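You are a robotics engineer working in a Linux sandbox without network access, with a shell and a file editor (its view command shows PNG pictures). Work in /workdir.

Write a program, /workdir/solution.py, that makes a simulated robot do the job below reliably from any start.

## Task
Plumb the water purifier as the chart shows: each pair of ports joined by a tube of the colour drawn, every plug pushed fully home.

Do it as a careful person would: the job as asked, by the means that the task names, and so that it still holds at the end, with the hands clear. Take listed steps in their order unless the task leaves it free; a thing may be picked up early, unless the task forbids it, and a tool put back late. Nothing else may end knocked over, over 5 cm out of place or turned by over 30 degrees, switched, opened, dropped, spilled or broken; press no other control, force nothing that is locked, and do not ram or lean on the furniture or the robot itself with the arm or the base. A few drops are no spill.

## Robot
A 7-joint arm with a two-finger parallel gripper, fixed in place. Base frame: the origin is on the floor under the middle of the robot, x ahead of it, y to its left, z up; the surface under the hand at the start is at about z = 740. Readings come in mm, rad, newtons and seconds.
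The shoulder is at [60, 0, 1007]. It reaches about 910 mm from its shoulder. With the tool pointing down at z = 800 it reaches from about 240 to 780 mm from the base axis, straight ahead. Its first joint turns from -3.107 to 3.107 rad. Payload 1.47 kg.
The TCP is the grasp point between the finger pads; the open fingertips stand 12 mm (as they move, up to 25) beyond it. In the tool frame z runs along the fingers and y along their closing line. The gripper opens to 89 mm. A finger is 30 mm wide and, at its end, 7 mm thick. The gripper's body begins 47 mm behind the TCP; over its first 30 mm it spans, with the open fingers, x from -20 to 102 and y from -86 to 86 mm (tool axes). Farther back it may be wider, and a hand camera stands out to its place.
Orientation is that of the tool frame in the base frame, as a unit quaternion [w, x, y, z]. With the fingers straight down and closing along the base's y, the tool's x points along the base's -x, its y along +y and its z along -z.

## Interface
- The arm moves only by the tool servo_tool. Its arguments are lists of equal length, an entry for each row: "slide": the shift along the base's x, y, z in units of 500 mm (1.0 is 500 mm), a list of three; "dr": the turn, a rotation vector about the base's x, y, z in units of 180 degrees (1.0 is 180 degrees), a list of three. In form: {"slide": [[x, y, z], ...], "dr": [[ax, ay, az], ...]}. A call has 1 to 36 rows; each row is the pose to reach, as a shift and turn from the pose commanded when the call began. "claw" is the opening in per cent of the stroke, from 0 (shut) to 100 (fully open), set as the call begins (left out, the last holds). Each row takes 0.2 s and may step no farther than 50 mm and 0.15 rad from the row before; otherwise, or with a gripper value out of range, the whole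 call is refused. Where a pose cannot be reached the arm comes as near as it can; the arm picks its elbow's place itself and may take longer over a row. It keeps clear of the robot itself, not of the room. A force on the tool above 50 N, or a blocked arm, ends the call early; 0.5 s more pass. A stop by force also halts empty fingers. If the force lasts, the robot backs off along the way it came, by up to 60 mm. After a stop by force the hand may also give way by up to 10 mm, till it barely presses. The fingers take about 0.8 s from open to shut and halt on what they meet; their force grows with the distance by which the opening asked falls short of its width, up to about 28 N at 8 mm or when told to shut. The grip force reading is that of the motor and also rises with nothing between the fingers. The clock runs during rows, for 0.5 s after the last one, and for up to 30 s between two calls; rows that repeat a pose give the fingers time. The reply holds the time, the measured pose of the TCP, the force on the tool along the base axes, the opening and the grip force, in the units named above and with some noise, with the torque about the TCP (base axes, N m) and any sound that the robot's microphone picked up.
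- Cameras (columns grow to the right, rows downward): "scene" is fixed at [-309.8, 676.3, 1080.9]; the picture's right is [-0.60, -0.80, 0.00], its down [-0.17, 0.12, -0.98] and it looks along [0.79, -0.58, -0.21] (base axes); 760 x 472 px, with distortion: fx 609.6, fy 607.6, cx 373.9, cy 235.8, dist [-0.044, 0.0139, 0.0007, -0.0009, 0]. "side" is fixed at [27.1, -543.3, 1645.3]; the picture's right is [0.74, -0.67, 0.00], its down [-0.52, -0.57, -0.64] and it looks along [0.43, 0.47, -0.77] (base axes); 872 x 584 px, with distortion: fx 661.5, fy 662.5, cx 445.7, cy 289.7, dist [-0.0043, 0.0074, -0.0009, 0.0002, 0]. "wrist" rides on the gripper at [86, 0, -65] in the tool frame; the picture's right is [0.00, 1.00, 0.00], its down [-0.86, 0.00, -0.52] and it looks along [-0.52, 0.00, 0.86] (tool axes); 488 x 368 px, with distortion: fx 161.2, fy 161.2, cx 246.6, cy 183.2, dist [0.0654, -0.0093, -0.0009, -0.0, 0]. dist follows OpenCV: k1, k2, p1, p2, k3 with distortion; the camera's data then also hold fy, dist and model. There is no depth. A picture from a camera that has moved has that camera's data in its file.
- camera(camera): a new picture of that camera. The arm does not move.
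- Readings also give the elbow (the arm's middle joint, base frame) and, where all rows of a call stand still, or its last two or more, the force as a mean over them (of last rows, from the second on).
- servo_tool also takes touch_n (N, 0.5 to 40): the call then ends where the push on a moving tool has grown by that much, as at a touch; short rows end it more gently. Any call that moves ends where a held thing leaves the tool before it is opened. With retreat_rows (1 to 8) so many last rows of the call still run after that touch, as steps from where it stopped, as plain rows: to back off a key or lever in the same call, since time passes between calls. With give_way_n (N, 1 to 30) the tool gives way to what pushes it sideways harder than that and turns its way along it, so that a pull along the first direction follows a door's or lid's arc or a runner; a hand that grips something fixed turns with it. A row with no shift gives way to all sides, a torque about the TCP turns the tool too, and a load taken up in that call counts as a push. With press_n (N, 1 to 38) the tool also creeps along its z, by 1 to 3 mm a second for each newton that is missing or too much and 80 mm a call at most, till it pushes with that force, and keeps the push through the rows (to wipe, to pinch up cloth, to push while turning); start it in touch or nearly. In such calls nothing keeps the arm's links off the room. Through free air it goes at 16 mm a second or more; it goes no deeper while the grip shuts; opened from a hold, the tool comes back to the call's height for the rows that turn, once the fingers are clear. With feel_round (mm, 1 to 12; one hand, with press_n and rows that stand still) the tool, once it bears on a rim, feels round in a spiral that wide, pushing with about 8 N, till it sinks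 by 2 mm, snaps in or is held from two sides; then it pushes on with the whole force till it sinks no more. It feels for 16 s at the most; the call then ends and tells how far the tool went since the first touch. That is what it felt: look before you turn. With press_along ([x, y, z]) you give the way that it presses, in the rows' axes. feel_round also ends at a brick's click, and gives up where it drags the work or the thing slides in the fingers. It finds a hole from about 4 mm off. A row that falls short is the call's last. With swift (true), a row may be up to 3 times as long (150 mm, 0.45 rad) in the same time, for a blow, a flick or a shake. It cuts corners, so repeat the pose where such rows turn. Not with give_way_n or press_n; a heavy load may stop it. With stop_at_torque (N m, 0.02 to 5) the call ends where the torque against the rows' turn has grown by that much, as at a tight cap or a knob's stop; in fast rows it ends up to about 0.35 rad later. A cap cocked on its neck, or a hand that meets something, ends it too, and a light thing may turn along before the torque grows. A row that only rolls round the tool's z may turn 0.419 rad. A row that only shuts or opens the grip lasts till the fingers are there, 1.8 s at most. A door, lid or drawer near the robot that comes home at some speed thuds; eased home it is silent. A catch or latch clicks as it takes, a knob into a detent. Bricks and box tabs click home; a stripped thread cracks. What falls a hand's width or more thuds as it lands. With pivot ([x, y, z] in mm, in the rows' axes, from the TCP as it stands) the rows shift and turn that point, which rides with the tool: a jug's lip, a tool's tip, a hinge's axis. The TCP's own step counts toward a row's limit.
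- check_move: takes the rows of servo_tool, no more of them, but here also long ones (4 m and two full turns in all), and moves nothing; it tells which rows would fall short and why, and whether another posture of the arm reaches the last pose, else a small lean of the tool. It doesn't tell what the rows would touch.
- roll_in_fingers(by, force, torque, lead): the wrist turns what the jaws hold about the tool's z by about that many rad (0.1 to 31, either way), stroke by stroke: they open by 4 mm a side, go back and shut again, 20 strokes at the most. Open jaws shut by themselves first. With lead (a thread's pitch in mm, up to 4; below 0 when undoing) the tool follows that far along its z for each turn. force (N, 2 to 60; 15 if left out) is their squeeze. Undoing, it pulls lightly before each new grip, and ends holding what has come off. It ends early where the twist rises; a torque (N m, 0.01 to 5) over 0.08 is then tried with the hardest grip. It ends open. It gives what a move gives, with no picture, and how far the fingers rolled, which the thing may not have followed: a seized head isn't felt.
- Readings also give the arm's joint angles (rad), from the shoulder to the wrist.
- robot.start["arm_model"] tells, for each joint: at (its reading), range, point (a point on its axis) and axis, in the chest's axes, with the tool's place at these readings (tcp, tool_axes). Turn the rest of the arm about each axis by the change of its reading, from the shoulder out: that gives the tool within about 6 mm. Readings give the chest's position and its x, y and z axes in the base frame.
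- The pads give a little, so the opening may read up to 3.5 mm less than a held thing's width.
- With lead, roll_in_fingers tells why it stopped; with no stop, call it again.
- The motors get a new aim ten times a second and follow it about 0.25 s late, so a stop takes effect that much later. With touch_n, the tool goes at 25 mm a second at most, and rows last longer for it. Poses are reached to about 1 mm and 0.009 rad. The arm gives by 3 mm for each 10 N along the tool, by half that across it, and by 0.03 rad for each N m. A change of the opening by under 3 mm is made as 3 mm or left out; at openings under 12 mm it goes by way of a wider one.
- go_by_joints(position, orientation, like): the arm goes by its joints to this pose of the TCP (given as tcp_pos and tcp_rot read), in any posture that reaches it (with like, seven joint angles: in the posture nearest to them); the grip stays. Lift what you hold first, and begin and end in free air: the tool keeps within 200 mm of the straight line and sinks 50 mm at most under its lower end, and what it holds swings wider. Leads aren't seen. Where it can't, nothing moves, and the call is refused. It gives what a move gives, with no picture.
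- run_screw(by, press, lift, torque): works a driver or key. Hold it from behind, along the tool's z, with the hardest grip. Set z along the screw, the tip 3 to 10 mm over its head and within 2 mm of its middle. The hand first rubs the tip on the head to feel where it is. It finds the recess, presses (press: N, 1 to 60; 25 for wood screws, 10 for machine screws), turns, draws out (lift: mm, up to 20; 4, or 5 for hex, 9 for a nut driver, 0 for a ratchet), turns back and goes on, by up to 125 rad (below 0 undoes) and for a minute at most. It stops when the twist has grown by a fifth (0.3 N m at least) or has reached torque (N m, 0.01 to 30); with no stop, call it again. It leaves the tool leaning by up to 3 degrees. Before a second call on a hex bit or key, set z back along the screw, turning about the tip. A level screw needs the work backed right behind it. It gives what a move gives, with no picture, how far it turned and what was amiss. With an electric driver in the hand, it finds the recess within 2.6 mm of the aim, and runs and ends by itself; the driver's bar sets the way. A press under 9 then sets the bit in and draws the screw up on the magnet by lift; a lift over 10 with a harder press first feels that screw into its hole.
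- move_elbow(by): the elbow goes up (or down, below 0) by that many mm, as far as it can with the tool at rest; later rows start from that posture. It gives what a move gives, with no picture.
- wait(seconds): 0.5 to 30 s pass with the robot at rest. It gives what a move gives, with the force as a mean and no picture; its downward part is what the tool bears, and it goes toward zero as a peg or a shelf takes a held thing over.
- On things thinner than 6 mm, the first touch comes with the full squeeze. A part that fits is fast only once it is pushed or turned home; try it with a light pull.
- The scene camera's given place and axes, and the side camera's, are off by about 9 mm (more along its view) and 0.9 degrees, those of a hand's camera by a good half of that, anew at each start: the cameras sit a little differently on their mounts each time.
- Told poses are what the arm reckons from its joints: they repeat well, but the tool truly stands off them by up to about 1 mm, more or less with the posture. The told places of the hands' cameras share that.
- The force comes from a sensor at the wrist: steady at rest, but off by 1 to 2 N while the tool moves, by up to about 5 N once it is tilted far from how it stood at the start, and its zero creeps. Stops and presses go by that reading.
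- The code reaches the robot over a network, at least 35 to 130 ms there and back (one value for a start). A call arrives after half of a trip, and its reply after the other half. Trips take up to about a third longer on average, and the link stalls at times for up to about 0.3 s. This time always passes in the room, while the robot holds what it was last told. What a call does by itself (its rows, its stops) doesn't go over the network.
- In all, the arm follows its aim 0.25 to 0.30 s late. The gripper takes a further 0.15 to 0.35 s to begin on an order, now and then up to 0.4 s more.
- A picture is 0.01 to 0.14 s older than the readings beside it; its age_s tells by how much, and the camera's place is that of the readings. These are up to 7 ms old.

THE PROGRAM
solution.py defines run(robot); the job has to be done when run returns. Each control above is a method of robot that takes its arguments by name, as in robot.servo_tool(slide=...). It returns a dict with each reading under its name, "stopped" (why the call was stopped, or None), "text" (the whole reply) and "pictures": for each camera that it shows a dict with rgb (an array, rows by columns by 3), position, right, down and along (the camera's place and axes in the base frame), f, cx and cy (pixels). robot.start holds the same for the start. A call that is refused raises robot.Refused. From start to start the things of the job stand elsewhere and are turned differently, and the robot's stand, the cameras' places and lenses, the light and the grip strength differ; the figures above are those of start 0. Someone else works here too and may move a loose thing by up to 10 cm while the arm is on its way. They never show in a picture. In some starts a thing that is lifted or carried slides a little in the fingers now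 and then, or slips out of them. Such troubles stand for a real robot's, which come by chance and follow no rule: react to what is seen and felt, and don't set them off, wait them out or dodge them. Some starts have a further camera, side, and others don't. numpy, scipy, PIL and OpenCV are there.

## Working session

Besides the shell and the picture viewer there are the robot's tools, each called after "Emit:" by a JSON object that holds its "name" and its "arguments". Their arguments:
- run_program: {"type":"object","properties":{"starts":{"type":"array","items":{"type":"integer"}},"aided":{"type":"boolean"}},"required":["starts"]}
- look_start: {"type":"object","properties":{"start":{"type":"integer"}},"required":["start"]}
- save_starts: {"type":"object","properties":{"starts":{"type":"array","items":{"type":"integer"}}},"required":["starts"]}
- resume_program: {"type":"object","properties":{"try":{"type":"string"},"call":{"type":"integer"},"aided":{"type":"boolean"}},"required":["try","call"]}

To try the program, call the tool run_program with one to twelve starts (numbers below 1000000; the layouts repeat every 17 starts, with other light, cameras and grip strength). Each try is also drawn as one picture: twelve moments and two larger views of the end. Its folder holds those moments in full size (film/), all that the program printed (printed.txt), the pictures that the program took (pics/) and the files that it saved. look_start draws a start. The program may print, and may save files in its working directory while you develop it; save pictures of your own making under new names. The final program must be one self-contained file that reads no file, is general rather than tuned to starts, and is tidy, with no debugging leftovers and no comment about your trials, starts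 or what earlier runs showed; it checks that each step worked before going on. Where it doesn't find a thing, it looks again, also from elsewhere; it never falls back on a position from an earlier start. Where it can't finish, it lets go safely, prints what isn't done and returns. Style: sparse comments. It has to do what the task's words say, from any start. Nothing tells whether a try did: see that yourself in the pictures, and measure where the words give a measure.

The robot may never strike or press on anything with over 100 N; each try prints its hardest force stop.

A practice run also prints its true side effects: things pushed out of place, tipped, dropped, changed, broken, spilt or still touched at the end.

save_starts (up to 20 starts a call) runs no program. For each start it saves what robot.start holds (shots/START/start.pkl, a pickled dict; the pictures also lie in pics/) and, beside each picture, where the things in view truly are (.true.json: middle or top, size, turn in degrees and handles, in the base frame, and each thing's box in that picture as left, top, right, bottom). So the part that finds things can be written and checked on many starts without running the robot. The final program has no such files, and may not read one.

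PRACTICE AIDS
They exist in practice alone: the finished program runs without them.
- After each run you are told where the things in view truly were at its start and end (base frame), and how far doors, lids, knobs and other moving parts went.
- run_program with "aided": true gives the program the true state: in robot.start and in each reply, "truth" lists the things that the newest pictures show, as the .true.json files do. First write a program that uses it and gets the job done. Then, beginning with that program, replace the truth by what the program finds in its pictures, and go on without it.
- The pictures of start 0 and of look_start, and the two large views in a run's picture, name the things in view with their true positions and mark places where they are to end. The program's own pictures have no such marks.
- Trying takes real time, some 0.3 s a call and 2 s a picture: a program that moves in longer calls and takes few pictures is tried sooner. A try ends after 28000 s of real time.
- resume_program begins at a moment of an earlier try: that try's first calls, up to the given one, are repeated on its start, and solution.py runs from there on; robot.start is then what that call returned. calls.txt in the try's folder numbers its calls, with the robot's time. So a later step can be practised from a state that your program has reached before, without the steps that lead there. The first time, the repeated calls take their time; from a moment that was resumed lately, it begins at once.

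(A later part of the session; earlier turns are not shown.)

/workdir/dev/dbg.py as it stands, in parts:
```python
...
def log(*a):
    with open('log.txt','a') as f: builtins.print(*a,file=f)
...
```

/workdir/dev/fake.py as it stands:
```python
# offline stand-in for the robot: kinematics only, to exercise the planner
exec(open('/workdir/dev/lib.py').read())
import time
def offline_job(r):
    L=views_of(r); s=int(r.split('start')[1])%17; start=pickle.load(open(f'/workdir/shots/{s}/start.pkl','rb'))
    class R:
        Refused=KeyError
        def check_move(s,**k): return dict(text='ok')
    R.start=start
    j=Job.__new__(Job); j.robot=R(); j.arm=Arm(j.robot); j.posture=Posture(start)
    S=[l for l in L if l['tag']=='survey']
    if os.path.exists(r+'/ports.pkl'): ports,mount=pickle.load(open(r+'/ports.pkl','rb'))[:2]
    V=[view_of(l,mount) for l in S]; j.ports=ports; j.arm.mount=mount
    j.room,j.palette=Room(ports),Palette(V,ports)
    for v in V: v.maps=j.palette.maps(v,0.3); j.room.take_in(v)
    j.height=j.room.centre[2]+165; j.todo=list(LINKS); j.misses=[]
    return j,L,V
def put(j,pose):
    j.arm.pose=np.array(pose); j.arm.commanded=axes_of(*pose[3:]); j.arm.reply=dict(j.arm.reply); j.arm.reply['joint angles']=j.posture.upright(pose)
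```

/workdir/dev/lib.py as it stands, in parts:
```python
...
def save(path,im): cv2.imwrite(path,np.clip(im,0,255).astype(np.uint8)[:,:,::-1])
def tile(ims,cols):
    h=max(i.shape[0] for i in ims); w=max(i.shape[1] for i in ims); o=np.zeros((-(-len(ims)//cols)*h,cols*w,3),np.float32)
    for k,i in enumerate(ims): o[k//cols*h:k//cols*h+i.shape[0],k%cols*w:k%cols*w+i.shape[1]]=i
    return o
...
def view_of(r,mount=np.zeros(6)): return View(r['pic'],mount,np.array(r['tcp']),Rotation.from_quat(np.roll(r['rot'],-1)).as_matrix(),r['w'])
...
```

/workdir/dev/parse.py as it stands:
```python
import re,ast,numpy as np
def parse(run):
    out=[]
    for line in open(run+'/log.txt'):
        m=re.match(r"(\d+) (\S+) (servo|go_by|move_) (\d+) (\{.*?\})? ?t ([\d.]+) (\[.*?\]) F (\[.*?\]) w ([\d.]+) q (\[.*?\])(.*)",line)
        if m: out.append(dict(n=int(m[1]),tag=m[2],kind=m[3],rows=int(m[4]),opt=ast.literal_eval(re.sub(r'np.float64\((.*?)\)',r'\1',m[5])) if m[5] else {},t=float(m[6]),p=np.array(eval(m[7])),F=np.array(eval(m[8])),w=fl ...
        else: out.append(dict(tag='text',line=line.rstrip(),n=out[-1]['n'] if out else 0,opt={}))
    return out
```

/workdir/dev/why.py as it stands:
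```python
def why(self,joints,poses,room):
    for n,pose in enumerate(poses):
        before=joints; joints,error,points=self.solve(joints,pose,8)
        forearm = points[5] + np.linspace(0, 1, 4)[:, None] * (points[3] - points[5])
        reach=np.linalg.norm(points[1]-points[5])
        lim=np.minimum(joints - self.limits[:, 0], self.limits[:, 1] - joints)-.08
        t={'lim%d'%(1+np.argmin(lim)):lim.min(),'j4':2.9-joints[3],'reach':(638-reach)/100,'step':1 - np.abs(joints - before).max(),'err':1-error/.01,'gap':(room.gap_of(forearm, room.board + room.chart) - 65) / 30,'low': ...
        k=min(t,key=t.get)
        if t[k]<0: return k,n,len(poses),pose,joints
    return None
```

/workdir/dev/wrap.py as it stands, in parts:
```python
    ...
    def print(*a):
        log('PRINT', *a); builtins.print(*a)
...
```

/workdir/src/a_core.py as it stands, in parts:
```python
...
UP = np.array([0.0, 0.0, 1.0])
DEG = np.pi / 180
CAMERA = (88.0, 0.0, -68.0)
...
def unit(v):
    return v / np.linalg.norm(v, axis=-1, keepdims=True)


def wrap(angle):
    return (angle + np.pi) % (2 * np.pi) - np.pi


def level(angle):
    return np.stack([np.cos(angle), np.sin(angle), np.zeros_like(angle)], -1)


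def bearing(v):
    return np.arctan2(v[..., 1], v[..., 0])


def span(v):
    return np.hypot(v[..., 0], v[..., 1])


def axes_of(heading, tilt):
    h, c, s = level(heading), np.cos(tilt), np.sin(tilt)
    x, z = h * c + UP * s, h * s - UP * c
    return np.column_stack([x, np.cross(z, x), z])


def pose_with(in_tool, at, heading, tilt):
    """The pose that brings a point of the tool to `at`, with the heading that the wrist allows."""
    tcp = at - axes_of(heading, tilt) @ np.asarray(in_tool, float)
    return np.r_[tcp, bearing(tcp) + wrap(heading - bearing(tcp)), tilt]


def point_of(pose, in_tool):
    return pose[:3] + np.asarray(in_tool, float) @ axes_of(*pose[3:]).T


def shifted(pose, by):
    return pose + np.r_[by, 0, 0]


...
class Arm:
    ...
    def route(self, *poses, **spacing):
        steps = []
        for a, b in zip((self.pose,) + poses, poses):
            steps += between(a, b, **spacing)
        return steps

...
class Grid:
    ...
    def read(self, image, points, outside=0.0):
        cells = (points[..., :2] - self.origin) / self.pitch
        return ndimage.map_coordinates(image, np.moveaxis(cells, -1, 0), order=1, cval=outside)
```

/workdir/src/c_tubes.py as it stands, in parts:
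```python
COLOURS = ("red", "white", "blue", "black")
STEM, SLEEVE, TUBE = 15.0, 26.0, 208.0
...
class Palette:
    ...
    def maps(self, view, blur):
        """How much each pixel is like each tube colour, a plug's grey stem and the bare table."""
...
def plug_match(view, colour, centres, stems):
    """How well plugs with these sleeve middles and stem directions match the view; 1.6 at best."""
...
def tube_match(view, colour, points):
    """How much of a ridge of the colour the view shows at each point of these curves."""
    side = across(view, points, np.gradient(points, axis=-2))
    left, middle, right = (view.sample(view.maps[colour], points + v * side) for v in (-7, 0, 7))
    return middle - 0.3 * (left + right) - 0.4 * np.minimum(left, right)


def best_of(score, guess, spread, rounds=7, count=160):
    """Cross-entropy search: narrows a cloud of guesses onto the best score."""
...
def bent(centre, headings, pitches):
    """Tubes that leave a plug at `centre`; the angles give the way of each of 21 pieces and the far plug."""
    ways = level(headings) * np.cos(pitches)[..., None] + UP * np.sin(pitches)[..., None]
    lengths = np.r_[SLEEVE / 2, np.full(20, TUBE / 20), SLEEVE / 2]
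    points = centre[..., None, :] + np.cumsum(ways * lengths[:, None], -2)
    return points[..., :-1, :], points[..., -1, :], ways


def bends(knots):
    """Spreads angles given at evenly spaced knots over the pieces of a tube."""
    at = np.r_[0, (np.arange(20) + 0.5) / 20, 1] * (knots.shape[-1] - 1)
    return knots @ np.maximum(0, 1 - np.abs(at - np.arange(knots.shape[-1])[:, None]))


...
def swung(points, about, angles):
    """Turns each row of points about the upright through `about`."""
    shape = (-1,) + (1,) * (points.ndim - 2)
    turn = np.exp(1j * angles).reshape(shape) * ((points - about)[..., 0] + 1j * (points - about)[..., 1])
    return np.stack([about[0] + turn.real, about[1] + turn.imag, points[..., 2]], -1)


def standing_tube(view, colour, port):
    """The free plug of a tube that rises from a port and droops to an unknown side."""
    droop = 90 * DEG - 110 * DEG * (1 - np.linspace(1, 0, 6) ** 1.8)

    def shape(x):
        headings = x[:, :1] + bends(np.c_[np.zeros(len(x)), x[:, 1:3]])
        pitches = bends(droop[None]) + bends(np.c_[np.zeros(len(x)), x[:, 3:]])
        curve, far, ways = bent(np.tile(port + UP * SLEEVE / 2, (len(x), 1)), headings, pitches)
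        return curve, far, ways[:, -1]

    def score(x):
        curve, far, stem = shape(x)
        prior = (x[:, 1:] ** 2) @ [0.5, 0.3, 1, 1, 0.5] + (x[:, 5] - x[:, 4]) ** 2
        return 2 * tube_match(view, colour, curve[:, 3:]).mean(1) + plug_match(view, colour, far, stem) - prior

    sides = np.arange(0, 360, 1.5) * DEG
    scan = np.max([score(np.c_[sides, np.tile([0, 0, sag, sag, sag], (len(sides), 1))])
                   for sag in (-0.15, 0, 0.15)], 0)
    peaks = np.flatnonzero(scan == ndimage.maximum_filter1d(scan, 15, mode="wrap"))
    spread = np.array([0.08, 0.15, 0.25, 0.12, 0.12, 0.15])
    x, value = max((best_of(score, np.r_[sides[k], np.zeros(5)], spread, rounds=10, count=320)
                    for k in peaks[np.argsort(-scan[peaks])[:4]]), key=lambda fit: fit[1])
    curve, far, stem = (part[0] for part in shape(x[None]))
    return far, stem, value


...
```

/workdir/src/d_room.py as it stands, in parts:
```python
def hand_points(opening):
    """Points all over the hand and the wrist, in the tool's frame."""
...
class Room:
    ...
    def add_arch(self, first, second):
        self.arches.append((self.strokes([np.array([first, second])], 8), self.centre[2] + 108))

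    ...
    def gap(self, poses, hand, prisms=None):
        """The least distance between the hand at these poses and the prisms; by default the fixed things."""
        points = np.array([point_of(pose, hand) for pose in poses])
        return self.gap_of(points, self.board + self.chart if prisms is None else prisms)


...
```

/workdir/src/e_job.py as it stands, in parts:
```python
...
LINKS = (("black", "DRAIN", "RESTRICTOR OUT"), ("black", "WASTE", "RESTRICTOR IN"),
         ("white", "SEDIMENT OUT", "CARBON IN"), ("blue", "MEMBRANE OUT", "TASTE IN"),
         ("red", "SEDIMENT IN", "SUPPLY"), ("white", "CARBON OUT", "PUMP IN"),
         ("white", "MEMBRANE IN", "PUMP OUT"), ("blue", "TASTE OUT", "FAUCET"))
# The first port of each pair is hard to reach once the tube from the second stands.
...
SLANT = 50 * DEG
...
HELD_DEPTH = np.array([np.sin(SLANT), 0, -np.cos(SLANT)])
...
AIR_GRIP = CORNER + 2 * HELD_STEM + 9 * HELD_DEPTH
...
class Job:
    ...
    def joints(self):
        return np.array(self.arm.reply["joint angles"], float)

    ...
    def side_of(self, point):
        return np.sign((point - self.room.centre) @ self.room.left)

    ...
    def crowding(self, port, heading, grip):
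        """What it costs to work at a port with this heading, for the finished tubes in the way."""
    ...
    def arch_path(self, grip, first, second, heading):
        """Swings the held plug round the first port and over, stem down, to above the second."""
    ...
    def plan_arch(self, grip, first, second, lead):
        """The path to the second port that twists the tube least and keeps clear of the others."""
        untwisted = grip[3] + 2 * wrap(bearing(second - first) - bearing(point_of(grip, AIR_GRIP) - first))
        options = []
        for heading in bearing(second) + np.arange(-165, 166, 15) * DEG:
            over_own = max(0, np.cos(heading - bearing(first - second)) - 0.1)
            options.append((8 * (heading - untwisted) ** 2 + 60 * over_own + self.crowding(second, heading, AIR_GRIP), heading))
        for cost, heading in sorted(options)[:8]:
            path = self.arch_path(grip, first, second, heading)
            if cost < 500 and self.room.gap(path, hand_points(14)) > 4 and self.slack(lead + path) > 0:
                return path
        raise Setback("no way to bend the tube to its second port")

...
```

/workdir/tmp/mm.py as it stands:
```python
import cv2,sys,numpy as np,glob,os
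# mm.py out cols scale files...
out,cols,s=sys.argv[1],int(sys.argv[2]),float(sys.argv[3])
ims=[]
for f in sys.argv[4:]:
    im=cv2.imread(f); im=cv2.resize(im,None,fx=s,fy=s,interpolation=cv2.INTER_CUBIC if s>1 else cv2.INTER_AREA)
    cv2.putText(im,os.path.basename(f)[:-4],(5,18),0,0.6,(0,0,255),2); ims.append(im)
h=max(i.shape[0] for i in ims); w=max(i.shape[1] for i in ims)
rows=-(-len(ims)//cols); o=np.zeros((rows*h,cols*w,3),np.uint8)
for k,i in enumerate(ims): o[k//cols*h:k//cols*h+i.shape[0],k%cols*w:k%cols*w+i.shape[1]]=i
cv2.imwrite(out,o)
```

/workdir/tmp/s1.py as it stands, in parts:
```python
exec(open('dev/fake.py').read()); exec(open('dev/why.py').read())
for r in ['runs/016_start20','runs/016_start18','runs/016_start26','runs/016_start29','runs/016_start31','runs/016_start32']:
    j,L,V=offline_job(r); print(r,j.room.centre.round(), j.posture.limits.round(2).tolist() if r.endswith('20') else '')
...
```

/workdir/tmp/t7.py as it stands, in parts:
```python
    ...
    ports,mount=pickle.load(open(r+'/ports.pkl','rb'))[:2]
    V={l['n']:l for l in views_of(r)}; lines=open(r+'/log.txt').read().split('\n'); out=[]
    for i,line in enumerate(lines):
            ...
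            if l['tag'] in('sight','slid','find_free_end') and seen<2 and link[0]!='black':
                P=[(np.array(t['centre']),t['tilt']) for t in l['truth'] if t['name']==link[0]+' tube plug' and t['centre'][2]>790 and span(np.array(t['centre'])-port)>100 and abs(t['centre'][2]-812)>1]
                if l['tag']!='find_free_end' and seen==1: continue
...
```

```bash
cd /workdir; cat > tmp/s2.py <<'E'
exec(open('dev/fake.py').read()); exec(open('dev/why.py').read())
for r,names in (('runs/016_start20',['WASTE']),('runs/016_start29',['WASTE','MEMBRANE OUT','TASTE OUT']),('runs/016_start18',['DRAIN'])):
    j,L,V=offline_job(r); print(r,j.room.centre.round())
    for link in LINKS:
        first,second=j.ports[link[1]],j.ports[link[2]]; a=bearing(j.room.left*j.side_of(first))
        if link[1] in names:
            print(link,first.round(),second.round())
            centre=first+181*level(a)+UP*71; stem=level(a)*np.cos(.35)-UP*np.sin(.35)
            P=[pose_with(CAMERA, centre + ahead * level(a) + above * UP, a, tilt * DEG) for ahead, above, tilt in ((-80, 195, 48), (25, 172, 28))]
            put(j,P[0]); P[1][3]=P[0][3]+wrap(P[1][3]-P[0][3])
            grip = pose_with(AIR_GRIP, centre, a, SLANT + np.arcsin(stem[2])); grip[3]=P[0][3]+wrap(grip[3]-P[0][3])
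            lead=j.arm.route(P[1],shifted(grip, 25 * axes_of(*grip[3:]) @ HELD_DEPTH), grip, step=25)
            untwisted = grip[3] + 2 * wrap(bearing(second - first) - bearing(point_of(grip, AIR_GRIP) - first))
            print(' untwisted',round(untwisted/DEG),'lead',len(lead))
            for heading in bearing(second) + np.arange(-165, 166, 30) * DEG:
                over_own = max(0, np.cos(heading - bearing(first - second)) - 0.1)
                path=j.arch_path(grip,first,second,heading); w=why(j.posture,j.joints(),lead+path,j.room)
                print('  ',round(heading/DEG),'cost %.0f %.0f %.0f'%(8 * (heading - untwisted) ** 2,60 * over_own,j.crowding(second, heading, AIR_GRIP)),'gap %.0f %.0f'%(j.room.gap(path,hand_points(14),j.room.board),j.room.gap(path,hand_points(14),j.room.chart)),w and (w[0],w[1],w[2],w[3].round(1),w[4].round(1)))
        j.room.add_arch(first,second)
    im=np.zeros(j.room.grid.shape+(3,)); im[j.room.bare]=(90,90,0)
    for k,(d,t) in enumerate(j.room.chart): im[d==0]=(50*k+40,0,100)
    im[j.room.board[0][0]==0]=120; im[j.room.board[1][0]==0]=220
    save('tmp/room_%s.png'%r[-2:],im[::-1,::-1])
E
time python tmp/s2.py; python tmp/mm.py tmp/a.png 2 0.8 tmp/room_20.png tmp/room_29.png tmp/room_18.png
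```

```text
runs/016_start20 [528. -45. 807.]
('black', 'WASTE', 'RESTRICTOR IN') [ 568. -212.  807.] [ 646. -237.  807.]
 untwisted 53 lead 7
   -185 cost 139 53 22 gap 26 147 None
   -155 cost 106 39 7 gap 26 149 None
   -125 cost 78 12 0 gap 26 145 None
   -95 cost 54 0 0 gap 26 143 ('reach', 13, 22, array([ 652.2, -312.4,  957.5,   -1.6,   -0.2]), array([-0.6,  1. ,  0.2,  0.6, -0. ,  1.7,  1.1]))
   -65 cost 34 0 0 gap 26 122 ('reach', 12, 22, array([ 650. , -325. ,  957.6,   -1.3,   -0.1]), array([-0.6,  1. ,  0.2,  0.6, -0.1,  1.6,  0.9]))
   -35 cost 19 0 0 gap 27 89 ('reach', 12, 23, array([ 648.6, -330.3,  956.5,   -1.1,   -0. ]), array([-0.6,  0.9,  0.3,  0.8, -0.2,  1.5,  0.7]))
   -5 cost 8 0 0 gap 26 49 ('reach', 14, 27, array([ 651. , -327.8,  956.8,   -0.9,   -0.1]), array([-0.6,  0.9,  0.3,  0.7, -0.2,  1.6,  0.4]))
   25 cost 2 0 1000 gap 27 21 ('reach', 16, 31, array([ 652.9, -325.3,  957. ,   -0.6,   -0.1]), array([-0.6,  1. ,  0.3,  0.6, -0.3,  1.7,  0.2]))
   55 cost 0 0 0 gap 27 48 ('reach', 18, 35, array([ 654.2, -322.8,  957.1,   -0.3,   -0.1]), array([-0.6,  1. ,  0.4,  0.5, -0.3,  1.7, -0.1]))
   85 cost 2 7 0 gap 26 99 ('reach', 20, 39, array([ 654.9, -320.3,  957.2,   -0.1,   -0.1]), array([-0.6,  1. ,  0.4,  0.6, -0.4,  1.7, -0.3]))
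   115 cost 9 34 0 gap 26 122 ('reach', 22, 44, array([ 653.7, -320.8,  956.8,    0.1,   -0.1]), array([-0.7,  0.9,  0.5,  0.7, -0.4,  1.6, -0.5]))
   145 cost 20 51 0 gap 26 141 ('reach', 24, 48, array([ 653.5, -318.2,  956.9,    0.4,   -0.1]), array([-0.7,  0.9,  0.5,  0.8, -0.4,  1.6, -0.7]))
runs/016_start29 [583.  90. 807.]
('black', 'WASTE', 'RESTRICTOR IN') [629. -76. 807.] [708. -97. 807.]
 untwisted 56 lead 7
   -173 cost 127 49 23 gap 26 126 None
   -143 cost 96 31 0 gap 26 126 None
   -113 cost 69 2 0 gap 26 131 None
   -83 cost 47 0 0 gap 26 124 ('reach', 12, 22, array([ 712.9, -185.8,  957.2,   -1.5,   -0.1]), array([-0.4,  0.9,  0.2,  0.7, -0.1,  1.6,  1.2]))
   -53 cost 29 0 0 gap 26 91 ('reach', 12, 22, array([ 715.1, -185.3,  957.2,   -1.2,   -0.1]), array([-0.4,  1. ,  0.2,  0.5, -0.1,  1.7,  1. ]))
   -23 cost 15 0 0 gap 27 70 ('err', 13, 24, array([ 717.1, -184.2,  957.2,   -1. ,   -0.1]), array([-0.4,  0.9,  0.2,  0.8, -0.1,  1.6,  0.7]))
   7 cost 6 0 1000 gap 26 18 ('reach', 14, 28, array([ 713.3, -192.3,  955.5,   -0.8,   -0. ]), array([-0.4,  0.9,  0.3,  0.7, -0.2,  1.5,  0.6]))
   37 cost 1 0 1000 gap 26 22 ('reach', 16, 32, array([ 715.4, -189.1,  955.9,   -0.5,   -0. ]), array([-0.4,  1. ,  0.3,  0.6, -0.3,  1.6,  0.3]))
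   67 cost 0 0 0 gap 26 62 ('reach', 18, 36, array([ 716.8, -186.2,  956.2,   -0.3,   -0. ]), array([-0.4,  1.1,  0.4,  0.5, -0.3,  1.7,  0.1]))
   97 cost 4 17 0 gap 26 76 ('reach', 20, 41, array([ 716.1, -186.3,  955.8,   -0.1,   -0. ]), array([-0.4,  1. ,  0.4,  0.6, -0.3,  1.6, -0.1]))
   127 cost 12 42 0 gap 26 100 ('reach', 22, 45, array([ 716.5, -183.4,  956. ,    0.2,   -0. ]), array([-0.4,  1. ,  0.4,  0.6, -0.4,  1.6, -0.4]))
   157 cost 25 53 2 gap 26 118 ('reach', 24, 50, array([ 715.3, -183.3,  955.7,    0.4,   -0. ]), array([-0.4,  0.9,  0.5,  0.7, -0.4,  1.6, -0.6]))
('blue', 'MEMBRANE OUT', 'TASTE IN') [626. -30. 807.] [695. -25. 807.]
 untwisted 94 lead 7
   -167 cost 166 53 36 gap 26 85 None
   -137 cost 130 41 36 gap 26 88 None
   -107 cost 99 16 36 gap 26 83 None
   -77 cost 71 0 36 gap 26 80 ('reach', 14, 25, array([ 722.9, -114. ,  957.6,   -1.4,   -0.1]), array([-0.3,  0.9,  0.2,  0.7, -0.1,  1.6,  1.3]))
   -47 cost 49 0 35 gap 26 72 ('reach', 14, 25, array([ 725.4, -113.3,  957.6,   -1.1,   -0.1]), array([-0.3,  1.1,  0.2,  0.5, -0.1,  1.7,  1. ]))
   -17 cost 30 0 1000 gap 26 21 ('reach', 13, 25, array([ 723. , -125.8,  956.3,   -0.9,   -0. ]), array([-0.3,  0.9,  0.3,  0.7, -0.2,  1.5,  0.8]))
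   13 cost 16 0 1000 gap 26 20 ('reach', 15, 29, array([ 725. , -122.9,  956.6,   -0.7,   -0.1]), array([-0.3,  1. ,  0.3,  0.6, -0.2,  1.6,  0.6]))
   43 cost 6 0 0 gap 26 37 ('reach', 17, 33, array([ 726.5, -120.2,  956.7,   -0.4,   -0.1]), array([-0.3,  1. ,  0.3,  0.5, -0.3,  1.7,  0.3]))
   73 cost 1 0 0 gap 26 67 ('reach', 19, 37, array([ 727.3, -117.5,  956.8,   -0.2,   -0.1]), array([-0.2,  1.1,  0.3,  0.4, -0.3,  1.7,  0. ]))
   103 cost 0 3 0 gap 26 68 ('reach', 20, 41, array([ 724.9, -122.9,  955.8,   -0. ,   -0. ]), array([-0.3,  0.9,  0.4,  0.7, -0.3,  1.6, -0.1]))
   133 cost 4 32 0 gap 26 72 ('reach', 23, 46, array([ 726.3, -115.9,  956.5,    0.3,   -0.1]), array([-0.3,  1. ,  0.4,  0.6, -0.4,  1.6, -0.4]))
   163 cost 12 50 18 gap 26 80 ('reach', 25, 51, array([ 725. , -116.4,  956.2,    0.5,   -0. ]), array([-0.3,  0.9,  0.5,  0.7, -0.4,  1.6, -0.6]))
('blue', 'TASTE OUT', 'FAUCET') [679. 218. 807.] [687. 287. 807.]
 untwisted 73 lead 7
   -142 cost 113 36 36 gap 26 97 ('reach', 19, 49, array([681.8, 363.4, 947.7,   0.3,   0.1]), array([ 0.7,  1. , -0.5,  0.7,  0.4,  1.4,  0.1]))
   -112 cost 84 52 36 gap 26 91 ('reach', 17, 44, array([680.9, 365.3, 946.7,   0.5,   0.1]), array([ 0.7,  1. , -0.5,  0.7,  0.4,  1.4, -0.1]))
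   -82 cost 59 52 3 gap 26 66 ('reach', 16, 40, array([681.1, 364.8, 947.7,   0.6,   0.1]), array([ 0.7,  1. , -0.5,  0.7,  0.4,  1.4, -0.2]))
   -52 cost 38 37 0 gap 26 54 ('reach', 14, 35, array([679.9, 366.7, 946.4,   0.8,   0.1]), array([ 0.7,  1. , -0.4,  0.8,  0.4,  1.4, -0.4]))
   -22 cost 22 10 1000 gap 27 23 ('reach', 13, 31, array([680. , 365.9, 947.7,   1. ,   0.1]), array([ 0.6,  1. , -0.4,  0.6,  0.4,  1.4, -0.5]))
   8 cost 10 0 1000 gap 27 20 ('reach', 12, 27, array([680.2, 364.5, 949.5,   1.1,   0.1]), array([ 0.5,  1.2, -0.2,  0.2,  0.2,  1.7, -0.6]))
   38 cost 3 0 0 gap 27 40 ('reach', 10, 24, array([676.8, 370.6, 942.7,   1.4,   0.2]), array([ 0.6,  0.9, -0.3,  0.7,  0.4,  1.4, -1. ]))
   68 cost 0 0 0 gap 27 93 ('reach', 9, 22, array([675.2, 373.7, 938.5,   1.5,   0.2]), array([ 0.6,  0.9, -0.2,  0.8,  0.4,  1.4, -1.1]))
   98 cost 1 0 5 gap 26 108 ('reach', 9, 22, array([674.9, 373.7, 938.5,   1.7,   0.2]), array([ 0.6,  1. , -0.2,  0.6,  0.4,  1.4, -1.3]))
   128 cost 7 0 30 gap 26 111 ('reach', 9, 22, array([674.6, 373.7, 938.5,   1.8,   0.2]), array([ 0.5,  1.2, -0. ,  0.3,  0.2,  1.6, -1.3]))
   158 cost 18 0 35 gap 26 107 ('reach', 8, 25, array([671.5, 383.5, 921.6,   1.8,   0.4]), array([ 0.5,  1. , -0.1,  0.8,  0.5,  1.3, -1.4]))
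   188 cost 32 9 36 gap 26 104 ('reach', 8, 28, array([670.8, 385.4, 918.1,   1.8,   0.4]), array([ 0.5,  1. , -0.1,  0.8,  0.5,  1.4, -1.5]))
runs/016_start18 [377. 111. 807.]
('black', 'DRAIN', 'RESTRICTOR OUT') [256. -76. 807.] [338. -83. 807.]
 untwisted 85 lead 7
   -179 cost 170 54 0 gap 26 264 None
   -149 cost 134 43 0 gap 26 261 None
   -119 cost 102 19 0 gap 26 260 None
   -89 cost 74 0 0 gap 26 243 None
   -59 cost 51 0 0 gap 26 210 None
   -29 cost 32 0 0 gap 26 154 None
   1 cost 17 0 0 gap 26 125 None
   31 cost 7 0 0 gap 26 144 None
   61 cost 1 0 0 gap 26 189 None
   91 cost 0 0 0 gap 26 211 None
   121 cost 3 29 0 gap 26 231 None
   151 cost 11 49 0 gap 26 248 None/workdir/src/d_room.py:75: RuntimeWarning: invalid value encountered in cast
  cells = np.rint((points[..., :2] - self.grid.origin) / self.grid.pitch).astype(int)

real	0m4.557s
user	0m4.192s
sys	0m0.452s
```

View /workdir/tmp/a.png

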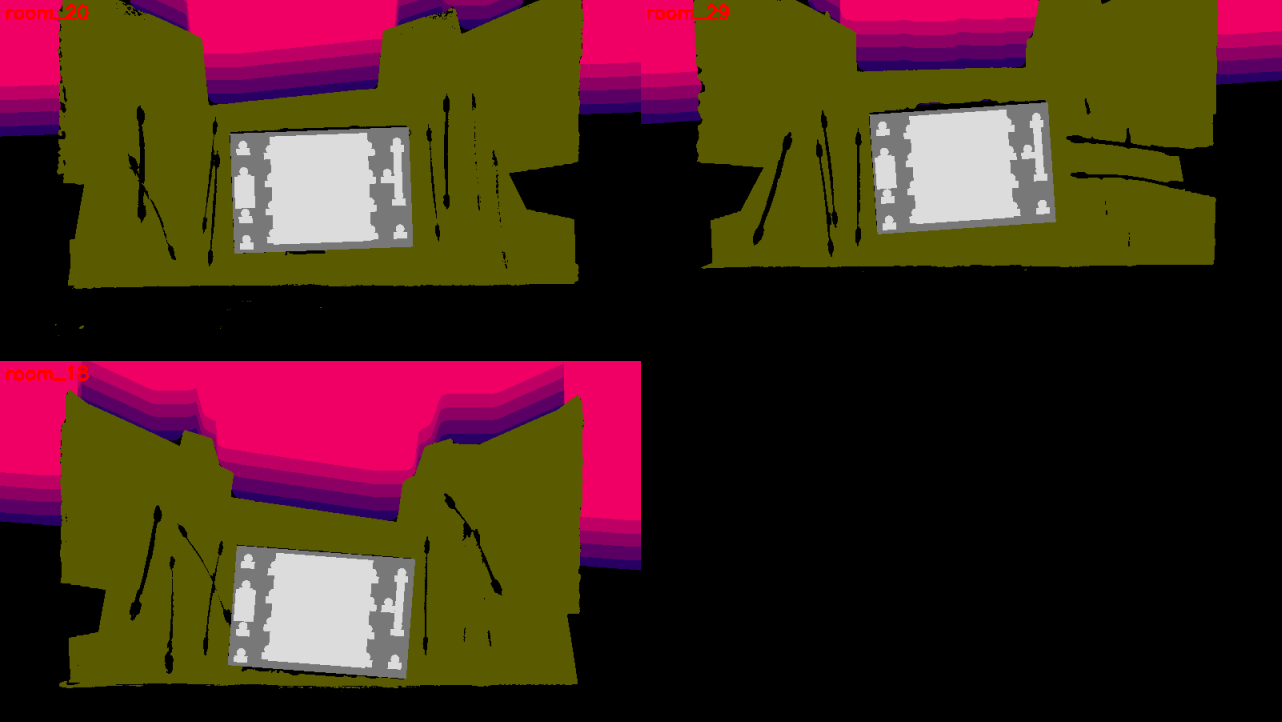

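```bash
cd /workdir
python tmp/t6.py 'runs/018*' | cut -c1-200 | grep -v "^$" | awk '{print}' | head -150
```

```text
20 black DRAIN 
   51 S -95° r182 z875 v3.1 H -95° z872 v1.5 H -95° z878 v1.6 !the plug did not g 
   92 S 83° r165 z873 v1.6 H 82° z888 v1.2 H 82° z889 v1.2 !the fingers closed 
   107 S 67° r175 z884 v1.6 H 64° z894 v1.1 H 64° z908 v1.1 !the fingers closed 
   122 S 66° r171 z868 v1.6 H 62° z874 v1.1 H 63° z878 v1.1 !the fingers closed 
20 black WASTE !the plug did not g 
20 white SEDIMENT OUT 
   201 S -88° r182 z878 v2.9 e(0,-1,-2;3) H -88° z880 v1.7 e(0,-1,0;3) H -88° z879 v1.7 e(1,-1,-1;1) 
20 blue MEMBRANE OUT 
   251 S -89° r182 z876 v3.4 e(1,-1,-1;3) H -89° z872 v1.7 e(4,-1,-5;2) H -89° z877 v1.8 e(1,-1,1;-0) 
20 black WASTE 
   302 S 95° r184 z871 v3.1 H 95° z869 v1.5 H 95° z875 v1.6 !no way to bend the 
   311 S 96° r184 z871 v3.1 H 95° z867 v1.5 H 95° z874 v1.6 !no way to bend the 
   320 S 96° r184 z870 v3.0 H 95° z866 v1.5 H 95° z874 v1.6 !no way to bend the 
   329 S 96° r184 z870 v3.1 H 95° z869 v1.5 H 95° z875 v1.6 !no way to bend the 
20 red SEDIMENT IN !a move ended early 
20 red SEDIMENT IN 
   376 S 118° r183 z876 v3.2 e(2,2,-2;2) H 119° z872 v1.6 e(5,1,-6;1) H 119° z877 v1.7 e(2,1,0;-1) 
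20 white CARBON OUT 
   426 S 125° r179 z884 v2.9 e(-1,0,3;3) H 125° z881 v1.6 e(1,1,-0;4) H 125° z880 v1.6 e(1,1,-0;3) 
20 white MEMBRANE IN !a move ended early 
20 white MEMBRANE IN 
   492 S -170° r171 z852 v1.7 e(-1,20,-32;19) !no way to a pose 
   496 S -171° r174 z855 v1.7 e(2,17,-30;19) !no way to a pose 
   500 S -84° r165 z848 v1.7 e(153,201,-37;26) H -81° z866 v1.3 e(136,205,-20;28) H -80° z873 v1.4 e(132,205,-13;32) !no way to bend the 
   513 S -170° r173 z851 v1.7 e(1,20,-33;17) !no way to a pose 
20 blue TASTE OUT !the plug did not g 
20 blue TASTE OUT 
   582 S 141° r182 z869 v3.3 H 141° z859 v1.7 H 141° z872 v1.7
29 white SEDIMENT OUT 
   48 S 9° r176 z892 v1.8 e(-7,-2,10;6) H 10° z903 v0.9 e(-15,1,24;-2) H 10° z905 v0.8 e(-16,1,27;-7) !the fingers closed 
   61 S 9° r178 z886 v1.8 e(-5,-0,6;5) H 10° z899 v0.9 e(-13,1,20;-3) H 10° z904 v0.9 e(-15,1,25;-6) !the fingers closed 
   74 S 9° r177 z885 v1.7 e(-6,-0,5;0) H 10° z900 v0.9 e(-15,1,22;-7) H 10° z904 v0.9 e(-17,1,26;-10) !the fingers closed 
   87 S 9° r177 z886 v1.7 e(-6,-1,6;1) H 10° z899 v0.9 e(-14,2,20;-5) H 11° z904 v0.9 e(-16,3,25;-9) !the fingers closed 
29 blue MEMBRANE OUT 
   125 S 176° r183 z873 v2.3 e(7,-3,-5;5) !no way to a pose 
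   129 S 177° r181 z875 v2.3 e(5,-3,-2;4) !no way to a pose 
   133 S 177° r181 z875 v2.3 e(5,-2,-2;4) !no way to a pose 
   137 S 177° r181 z875 v2.3 e(5,-2,-3;5) !no way to a pose 
29 black DRAIN !the plug did not g 
29 black DRAIN !the plug did not g 
29 black DRAIN !the plug did not g 
29 white CARBON OUT 
   283 S 97° r182 z877 v2.9 e(1,2,-1;1) H 97° z879 v1.5 e(1,1,1;4) H 97° z877 v1.6 e(2,2,-1;5) 
29 black DRAIN !a move ended early 
29 black DRAIN !the plug did not g 
29 black DRAIN !the plug did not g 
29 white MEMBRANE IN 
   439 S 96° r179 z882 v3.0 e(-1,1,7;1) H 96° z882 v1.6 e(-1,1,6;4) H 96° z877 v1.7 e(1,1,1;4) !the plug did not g 
   478 S -96° r179 z863 v1.6 e(-15,-85,65;8) H -92° z867 v1.2 e(-64,-62,68;16) H -93° z876 v1.4 e(-70,-65,77;20) !no way to bend the 
   489 S -76° r167 z856 v1.8 e(-55,7,57;15) H -62° z854 v1.2 e(-43,52,54;25) H -68° z843 v0.9 e(-31,20,44;9) !no way to bend the 
   499 S -76° r169 z852 v1.7 e(-53,7,53;17) H -80° z863 v1.3 e(-69,-25,64;20) H -78° z874 v1.4 e(-77,-17,74;24) !no way to bend the 
29 black DRAIN !the plug did not g 
29 black DRAIN !the plug did not g 
29 black DRAIN !the plug did not g 
29 red SEDIMENT IN 
   657 S 98° r183 z870 v3.0 e(2,2,-3;3) H 98° z863 v1.5 e(6,2,-10;3) H 98° z871 v1.6 e(1,3,-1;-1) 
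29 black DRAIN !the plug did not g 
29 black DRAIN !the plug did not g 
29 black DRAIN !the plug did not g 
29 blue TASTE OUT !the plug did not g 
29 blue TASTE OUT !the plug did not g !black DRAIN RESTRI !black WASTE RESTRI !blue TASTE OUT FAU
31 black DRAIN 
   49 S -90° r183 z875 v2.9 H -90° z866 v1.4 H -90° z875 v1.5 
31 black WASTE !the plug did not g 
31 black WASTE !the plug did not g 
31 black WASTE 
   212 S -119° r167 z833 v1.9 H -120° z835 v1.2 H -120° z822 v1.2 !no way to bend the 
   221 S -119° r167 z832 v1.9 H -120° z840 v1.1 H -120° z821 v1.1 !no way to bend the 
   230 S -119° r167 z834 v1.9 H -120° z839 v1.1 H -120° z825 v1.2 !no way to bend the 
   239 S -119° r166 z834 v1.9 H -120° z838 v1.1 H -120° z818 v1.1 !no way to bend the 
31 blue MEMBRANE OUT 
   274 S -87° r181 z878 v3.3 e(-1,-1,-1;3) H -87° z870 v1.6 e(4,-1,-9;1) H -87° z878 v1.7 e(-1,-1,-0;-3) 
31 white SEDIMENT OUT 
   325 S -111° r179 z860 v2.9 e(-5,1,12;1) H -111° z860 v1.7 e(-6,-1,12;1) H -111° z848 v1.7 e(-1,-1,0;-1) 
31 red SEDIMENT IN !the plug did not g 
31 white CARBON OUT 
   415 S 100° r185 z870 v2.7 e(5,0,-6;1) H 100° z873 v1.6 e(4,-0,-4;4) H 100° z878 v1.6 e(2,0,1;6) !the plug did not g 
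   454 S -86° r176 z905 v1.1 e(302,14,82;-65) 
   458 S -83° r169 z889 v2.3 e(287,69,65;-52) H -88° z883 v1.1 e(288,14,59;-52) H -92° z875 v1.1 e(290,23,51;-52) !the fingers closed 
   471 S -73° r175 z891 v1.2 e(295,63,67;-53) 
   475 S -83° r170 z887 v2.3 e(287,69,63;-53) H -88° z880 v1.1 e(290,16,56;-48) H -92° z876 v1.1 e(290,23,51;-48) !the fingers closed 
   488 S -85° r167 z870 v1.2 e(288,48,44;-39) 
   492 S -83° r170 z887 v2.3 e(288,66,63;-52) H -88° z883 v1.1 e(288,14,59;-53) H -92° z874 v1.1 e(290,20,51;-55) !the fingers closed 
31 blue TASTE OUT 
   529 S 95° r184 z871 v3.2 H 95° z863 v1.6 H 95° z874 v1.7 
31 red SEDIMENT IN 
   593 S 102° r181 z876 v3.0 e(2,1,1;0) H 102° z866 v1.4 e(7,0,-10;1) H 102° z873 v1.6 e(2,0,-2;-5) 
31 white MEMBRANE IN 
   664 S 96° r184 z871 v2.8 e(5,0,-7;1) H 96° z875 v1.6 e(4,-0,-3;0) H 96° z877 v1.7 e(2,-0,-1;1)
32 blue MEMBRANE OUT 
   49 S -90° r183 z876 v3.4 e(2,-1,-2;0) H -90° z876 v1.7 e(3,-1,-1;0) H -90° z880 v1.8 e(1,-1,2;2) 
32 white SEDIMENT OUT !the plug did not g 
32 black DRAIN !the plug did not g 
32 black DRAIN 
   177 S -60° r181 z871 v3.1 H -61° z873 v1.5 H -61° z875 v1.6 
32 white SEDIMENT OUT 
   232 S -97° r177 z888 v2.5 e(-2,-1,7;-0) H -97° z883 v1.6 e(1,-1,1;2) H -97° z882 v1.6 e(1,-1,0;0) !the plug did not g 
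   274 S 71° r177 z871 v1.4 e(120,182,32;-44) !no way to a pose 
   278 S 70° r175 z872 v1.6 e(119,180,34;-44) !no way to a pose 
   282 S 56° r167 z891 v1.4 e(163,85,53;-47) H 49° z921 v1.2 e(153,54,81;-39) H 51° z917 v1.1 e(161,52,77;-34) !the fingers closed 
32 black WASTE 
   332 S 131° r177 z845 v2.6 H 132° z841 v1.4 H 134° z836 v1.3 
32 white CARBON OUT !a move ended early 
32 white CARBON OUT 
   394 S 98° r178 z884 v2.7 e(-3,1,10;1) H 99° z879 v1.6 e(-1,2,5;3) H 98° z875 v1.7 e(1,2,1;2) 
32 white MEMBRANE IN 
   444 S 89° r182 z879 v3.1 e(1,2,-1;1) H 89° z882 v1.7 e(0,2,2;3) H 89° z879 v1.8 e(1,2,-0;1) 
32 blue TASTE OUT 
   492 S 90° r183 z874 v3.3 H 90° z868 v1.7 H 90° z877 v1.8 
32 red SEDIMENT IN 
   540 S 89° r182 z877 v3.5 e(1,2,-2;3) H 89° z871 v1.7 e(5,1,-8;0) H 89° z879 v1.8 e(1,1,1;-0)
```

```bash
cd /workdir; cp -r src tmp/src_018; python - <<'E'
import re
p='src/c_tubes.py'; s=open(p).read()
i=s.index('def standing_tube'); 
s=s[:i]+'''def standing_tube(views, colour, port, misses=()):
    """The free plug of a tube that rises from a port; it droops, or curls if it has been bent, to any side."""
    droop = 90 * DEG - 110 * DEG * (1 - np.linspace(1, 0, 6) ** 1.8)
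    curl = 90 * DEG - 175 * DEG * (1 - np.linspace(1, 0, 6) ** 1.2) - droop

    def shape(x):
        headings = x[:, :1] + bends(np.c_[np.zeros(len(x)), x[:, 2:4]])
        pitches = bends(droop + x[:, 1:2] * curl) + bends(np.c_[np.zeros(len(x)), x[:, 4:]])
        curve, far, ways = bent(np.tile(port + UP * SLEEVE / 2, (len(x), 1)), headings, pitches)
        return curve, far, ways[:, -1]

    def score(x):
        curve, far, stem = shape(x)
        prior = (x[:, 2:] ** 2) @ [0.5, 0.3, 1, 1, 0.5] + (x[:, 6] - x[:, 5]) ** 2
        prior += 0.2 * np.abs(x[:, 1]) + 3 * (x[:, 1] - np.clip(x[:, 1], 0, 1.1)) ** 2
        prior += sum(0.4 * (np.linalg.norm(far - miss, axis=1) < 30) for miss in misses)
        return np.mean([2 * tube_match(view, colour, curve[:, 3:]).mean(1) + plug_match(view, colour, far, stem)
                        for view in views], 0) - prior

    sides, curls = np.arange(0, 360, 1.5) * DEG, np.arange(-0.15, 1.3, 0.15)
    scan = np.array([score(np.c_[sides, np.tile([c, 0, 0, 0, 0, 0], (len(sides), 1))]) for c in curls])
    peaks = np.argwhere(scan == ndimage.maximum_filter(scan, (5, 15), mode=("nearest", "wrap")))
    spread = np.array([0.08, 0.1, 0.15, 0.25, 0.1, 0.1, 0.12])
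    x, value = max((best_of(score, np.r_[sides[j], curls[i], np.zeros(5)], spread, rounds=10, count=320)
                    for i, j in peaks[np.argsort(-scan[tuple(peaks.T)])[:5]]), key=lambda fit: fit[1])
    curve, far, stem = (part[0] for part in shape(x[None]))
    return far, stem, value


def hanging_plug(views, colour, port, centre, stem):
    """Triangulates a free plug, which may swing round the port between views; gives it as last seen."""
    side = unit(np.cross(stem, centre - port + 60 * UP))
    frame = np.array([stem, side, np.cross(stem, side)])

    def shape(x):
        return centre + x[:, :3] @ frame, unit(stem + x[:, 3:5] @ frame[1:])

    def score(x):
        centres, stems = shape(x)
        total = -(x[:, :5] ** 2) @ [1e-4, 2e-5, 1e-4, 0.5, 1]
        for k, view in enumerate(views):
            drift = x[:, 5 + k] if k < len(views) - 1 else np.zeros(len(x))
            at, way = swung(centres, port, drift), swung(stems, np.zeros(3), drift)
            neck = at[:, None] - np.arange(20, 50, 7)[:, None] * way[:, None]
            total += plug_match(view, colour, at, way) + 0.4 * tube_match(view, colour, neck).mean(1) - 2 * drift ** 2
        return total / len(views)

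    spread = np.r_[7, 9, 7, 0.08, 0.08, np.full(len(views) - 1, 0.04)]
    x, _ = best_of(score, 0 * spread, spread, rounds=8, count=600)
    x, clarity = best_of(score, x, spread / 4, rounds=8, count=300)
    return *(part[0] for part in shape(x[None])), clarity


'''
open(p,'w').write(s)
E
cat > tmp/s3.py <<'E'
# re-run standing_tube on the saved find_free_end views
exec(open('dev/fake.py').read())
ims=[]
for r in sorted(glob.glob(sys.argv[1])):
    j,L,V=offline_job(r); W={l['n']:l for l in L}; lines=open(r+'/log.txt').read().split('\n'); seen=set(); fails=0
    for i,line in enumerate(lines):
        if line.startswith('PLUMB'): link=eval(line[6:line.index(')')+1]); port=j.ports[link[1]]; k=0
        if 'standing_tube' in line:
            k+=1
            if k>3: continue
            n=int(lines[i-1].split()[0]); l=W[n]; v=view_of(l,j.arm.mount); v.maps=j.palette.maps(v,.3); t0=time.time()
            c,s,val=standing_tube([v],COLOURS.index(link[0]),port)
            P=[(np.array(t['centre']),t['tilt']) for t in l['truth'] if t['name']==link[0]+' tube plug' and t['centre'][2]>780 and 30<span(np.array(t['centre'])-port)<210 and abs(t['centre'][2]-812)>1]
            print(r[-2:],n,link[:2],'%.0f° r%.0f z%.0f p%.0f v%.1f'%(bearing(c-port)/DEG,span(c-port),c[2],np.arcsin(s[2])/DEG,val),*['| %.0f° r%.0f z%.0f p%d e%.0f'%(bearing(p-port)/DEG,span(p-port),p[2],t-90,np.linalg.norm(c+7.5*s-p)) for p,t in P],'%.1fs'%(time.time()-t0))
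E
python tmp/s3.py 'runs/018*'
```

```text
20 51 ('black', 'DRAIN') -95° r183 z874 p-23 v3.1 0.4s
20 92 ('black', 'DRAIN') -8° r156 z827 p-57 v1.6 0.3s
20 107 ('black', 'DRAIN') -4° r155 z816 p-61 v1.9 0.3s
20 201 ('white', 'SEDIMENT OUT') -88° r182 z878 p-21 v2.9 | -87° r188 z877 p-19 e2 0.3s
20 251 ('blue', 'MEMBRANE OUT') -89° r182 z877 p-24 v3.4 | -89° r188 z874 p-20 e2 0.3s
20 302 ('black', 'WASTE') 95° r184 z871 p-24 v3.1 0.3s
20 311 ('black', 'WASTE') 96° r184 z869 p-23 v3.1 0.3s
20 320 ('black', 'WASTE') 96° r184 z870 p-24 v3.0 0.3s
20 376 ('red', 'SEDIMENT IN') 118° r183 z876 p-22 v3.2 | 117° r188 z875 p-20 e3 0.3s
20 426 ('white', 'CARBON OUT') 125° r179 z885 p-21 v2.9 | 125° r187 z878 p-19 e4 0.3s
20 492 ('white', 'MEMBRANE IN') -82° r161 z825 p-56 v2.2 | -176° r182 z880 p-18 e261 0.3s
20 496 ('white', 'MEMBRANE IN') -82° r160 z823 p-58 v2.2 | -176° r182 z880 p-18 e261 0.3s
20 500 ('white', 'MEMBRANE IN') -82° r153 z830 p-60 v2.3 | -176° r182 z880 p-18 e254 0.3s
20 582 ('blue', 'TASTE OUT') 141° r182 z869 p-28 v3.3 0.3s
29 48 ('white', 'SEDIMENT OUT') 88° r157 z818 p-61 v1.9 | 10° r190 z878 p-19 e231 0.3s
29 61 ('white', 'SEDIMENT OUT') 88° r159 z822 p-57 v2.0 | 10° r190 z877 p-19 e233 0.3s
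29 74 ('white', 'SEDIMENT OUT') 88° r152 z822 p-66 v2.0 | 10° r190 z877 p-19 e229 0.3s
29 125 ('blue', 'MEMBRANE OUT') 177° r181 z875 p-26 v2.3 | 177° r183 z874 p-20 e6 0.3s
29 129 ('blue', 'MEMBRANE OUT') 176° r181 z875 p-25 v2.3 | 177° r183 z874 p-20 e6 0.3s
29 133 ('blue', 'MEMBRANE OUT') 177° r180 z876 p-25 v2.3 | 177° r183 z874 p-20 e5 0.3s
29 283 ('white', 'CARBON OUT') 97° r181 z877 p-21 v2.9 | 96° r187 z875 p-20 e2 0.3s
29 439 ('white', 'MEMBRANE IN') 96° r179 z882 p-21 v3.0 | 96° r187 z873 p-20 e7 0.3s
29 478 ('white', 'MEMBRANE IN') 103° r99 z806 p-71 v1.9 | 101° r124 z825 p-79 e38 0.4s
29 489 ('white', 'MEMBRANE IN') -81° r161 z825 p-56 v1.9 | 101° r124 z825 p-79 e288 0.3s
29 657 ('red', 'SEDIMENT IN') 98° r183 z869 p-25 v2.9 | 97° r187 z870 p-21 e6 0.3s
31 49 ('black', 'DRAIN') -90° r183 z874 p-23 v2.9 0.3s
31 212 ('black', 'WASTE') -119° r167 z834 p-50 v2.1 0.3s
31 221 ('black', 'WASTE') -119° r167 z833 p-50 v2.1 0.3s
31 230 ('black', 'WASTE') -118° r167 z834 p-50 v2.1 0.3s
31 274 ('blue', 'MEMBRANE OUT') -87° r182 z877 p-21 v3.3 | -87° r189 z876 p-19 e2 0.3s
31 325 ('white', 'SEDIMENT OUT') -111° r179 z860 p-32 v2.9 | -111° r190 z844 p-30 e13 0.3s
31 415 ('white', 'CARBON OUT') 100° r184 z870 p-23 v2.7 | 100° r187 z873 p-21 e7 0.3s
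31 454 ('white', 'CARBON OUT') -80° r156 z820 p-64 v1.7 | 108° r121 z821 p-77 e279 0.3s
31 458 ('white', 'CARBON OUT') -82° r163 z845 p-49 v2.3 | 108° r121 z821 p-77 e288 0.3s
31 529 ('blue', 'TASTE OUT') 95° r185 z870 p-23 v3.2 0.3s
31 593 ('red', 'SEDIMENT IN') 102° r181 z876 p-22 v3.0 | 102° r186 z873 p-21 e2 0.3s
31 664 ('white', 'MEMBRANE IN') 96° r179 z882 p-22 v2.8 | 96° r186 z875 p-21 e4 | 133° r152 z819 p-77 e128 0.3s
32 49 ('blue', 'MEMBRANE OUT') -90° r182 z878 p-22 v3.4 | -90° r188 z875 p-20 e2 0.3s
32 177 ('black', 'DRAIN') -60° r181 z870 p-22 v3.1 0.3s
32 232 ('white', 'SEDIMENT OUT') -97° r185 z871 p-22 v2.5 | -96° r186 z879 p-20 e12 0.3s
32 274 ('white', 'SEDIMENT OUT') 82° r156 z818 p-61 v2.0 | -17° r129 z835 p-75 e221 0.3s
32 278 ('white', 'SEDIMENT OUT') 81° r151 z813 p-69 v2.2 | -17° r129 z835 p-75 e216 0.3s
32 332 ('black', 'WASTE') 131° r176 z846 p-39 v2.7 0.3s
32 394 ('white', 'CARBON OUT') 98° r178 z885 p-22 v2.7 | 98° r189 z871 p-21 e12 0.3s
32 444 ('white', 'MEMBRANE IN') 89° r182 z879 p-21 v3.1 | 89° r188 z877 p-19 e2 0.3s
32 492 ('blue', 'TASTE OUT') 90° r183 z874 p-23 v3.3 0.3s
32 540 ('red', 'SEDIMENT IN') 89° r182 z879 p-22 v3.5 | 88° r188 z876 p-19 e2 0.3s
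```

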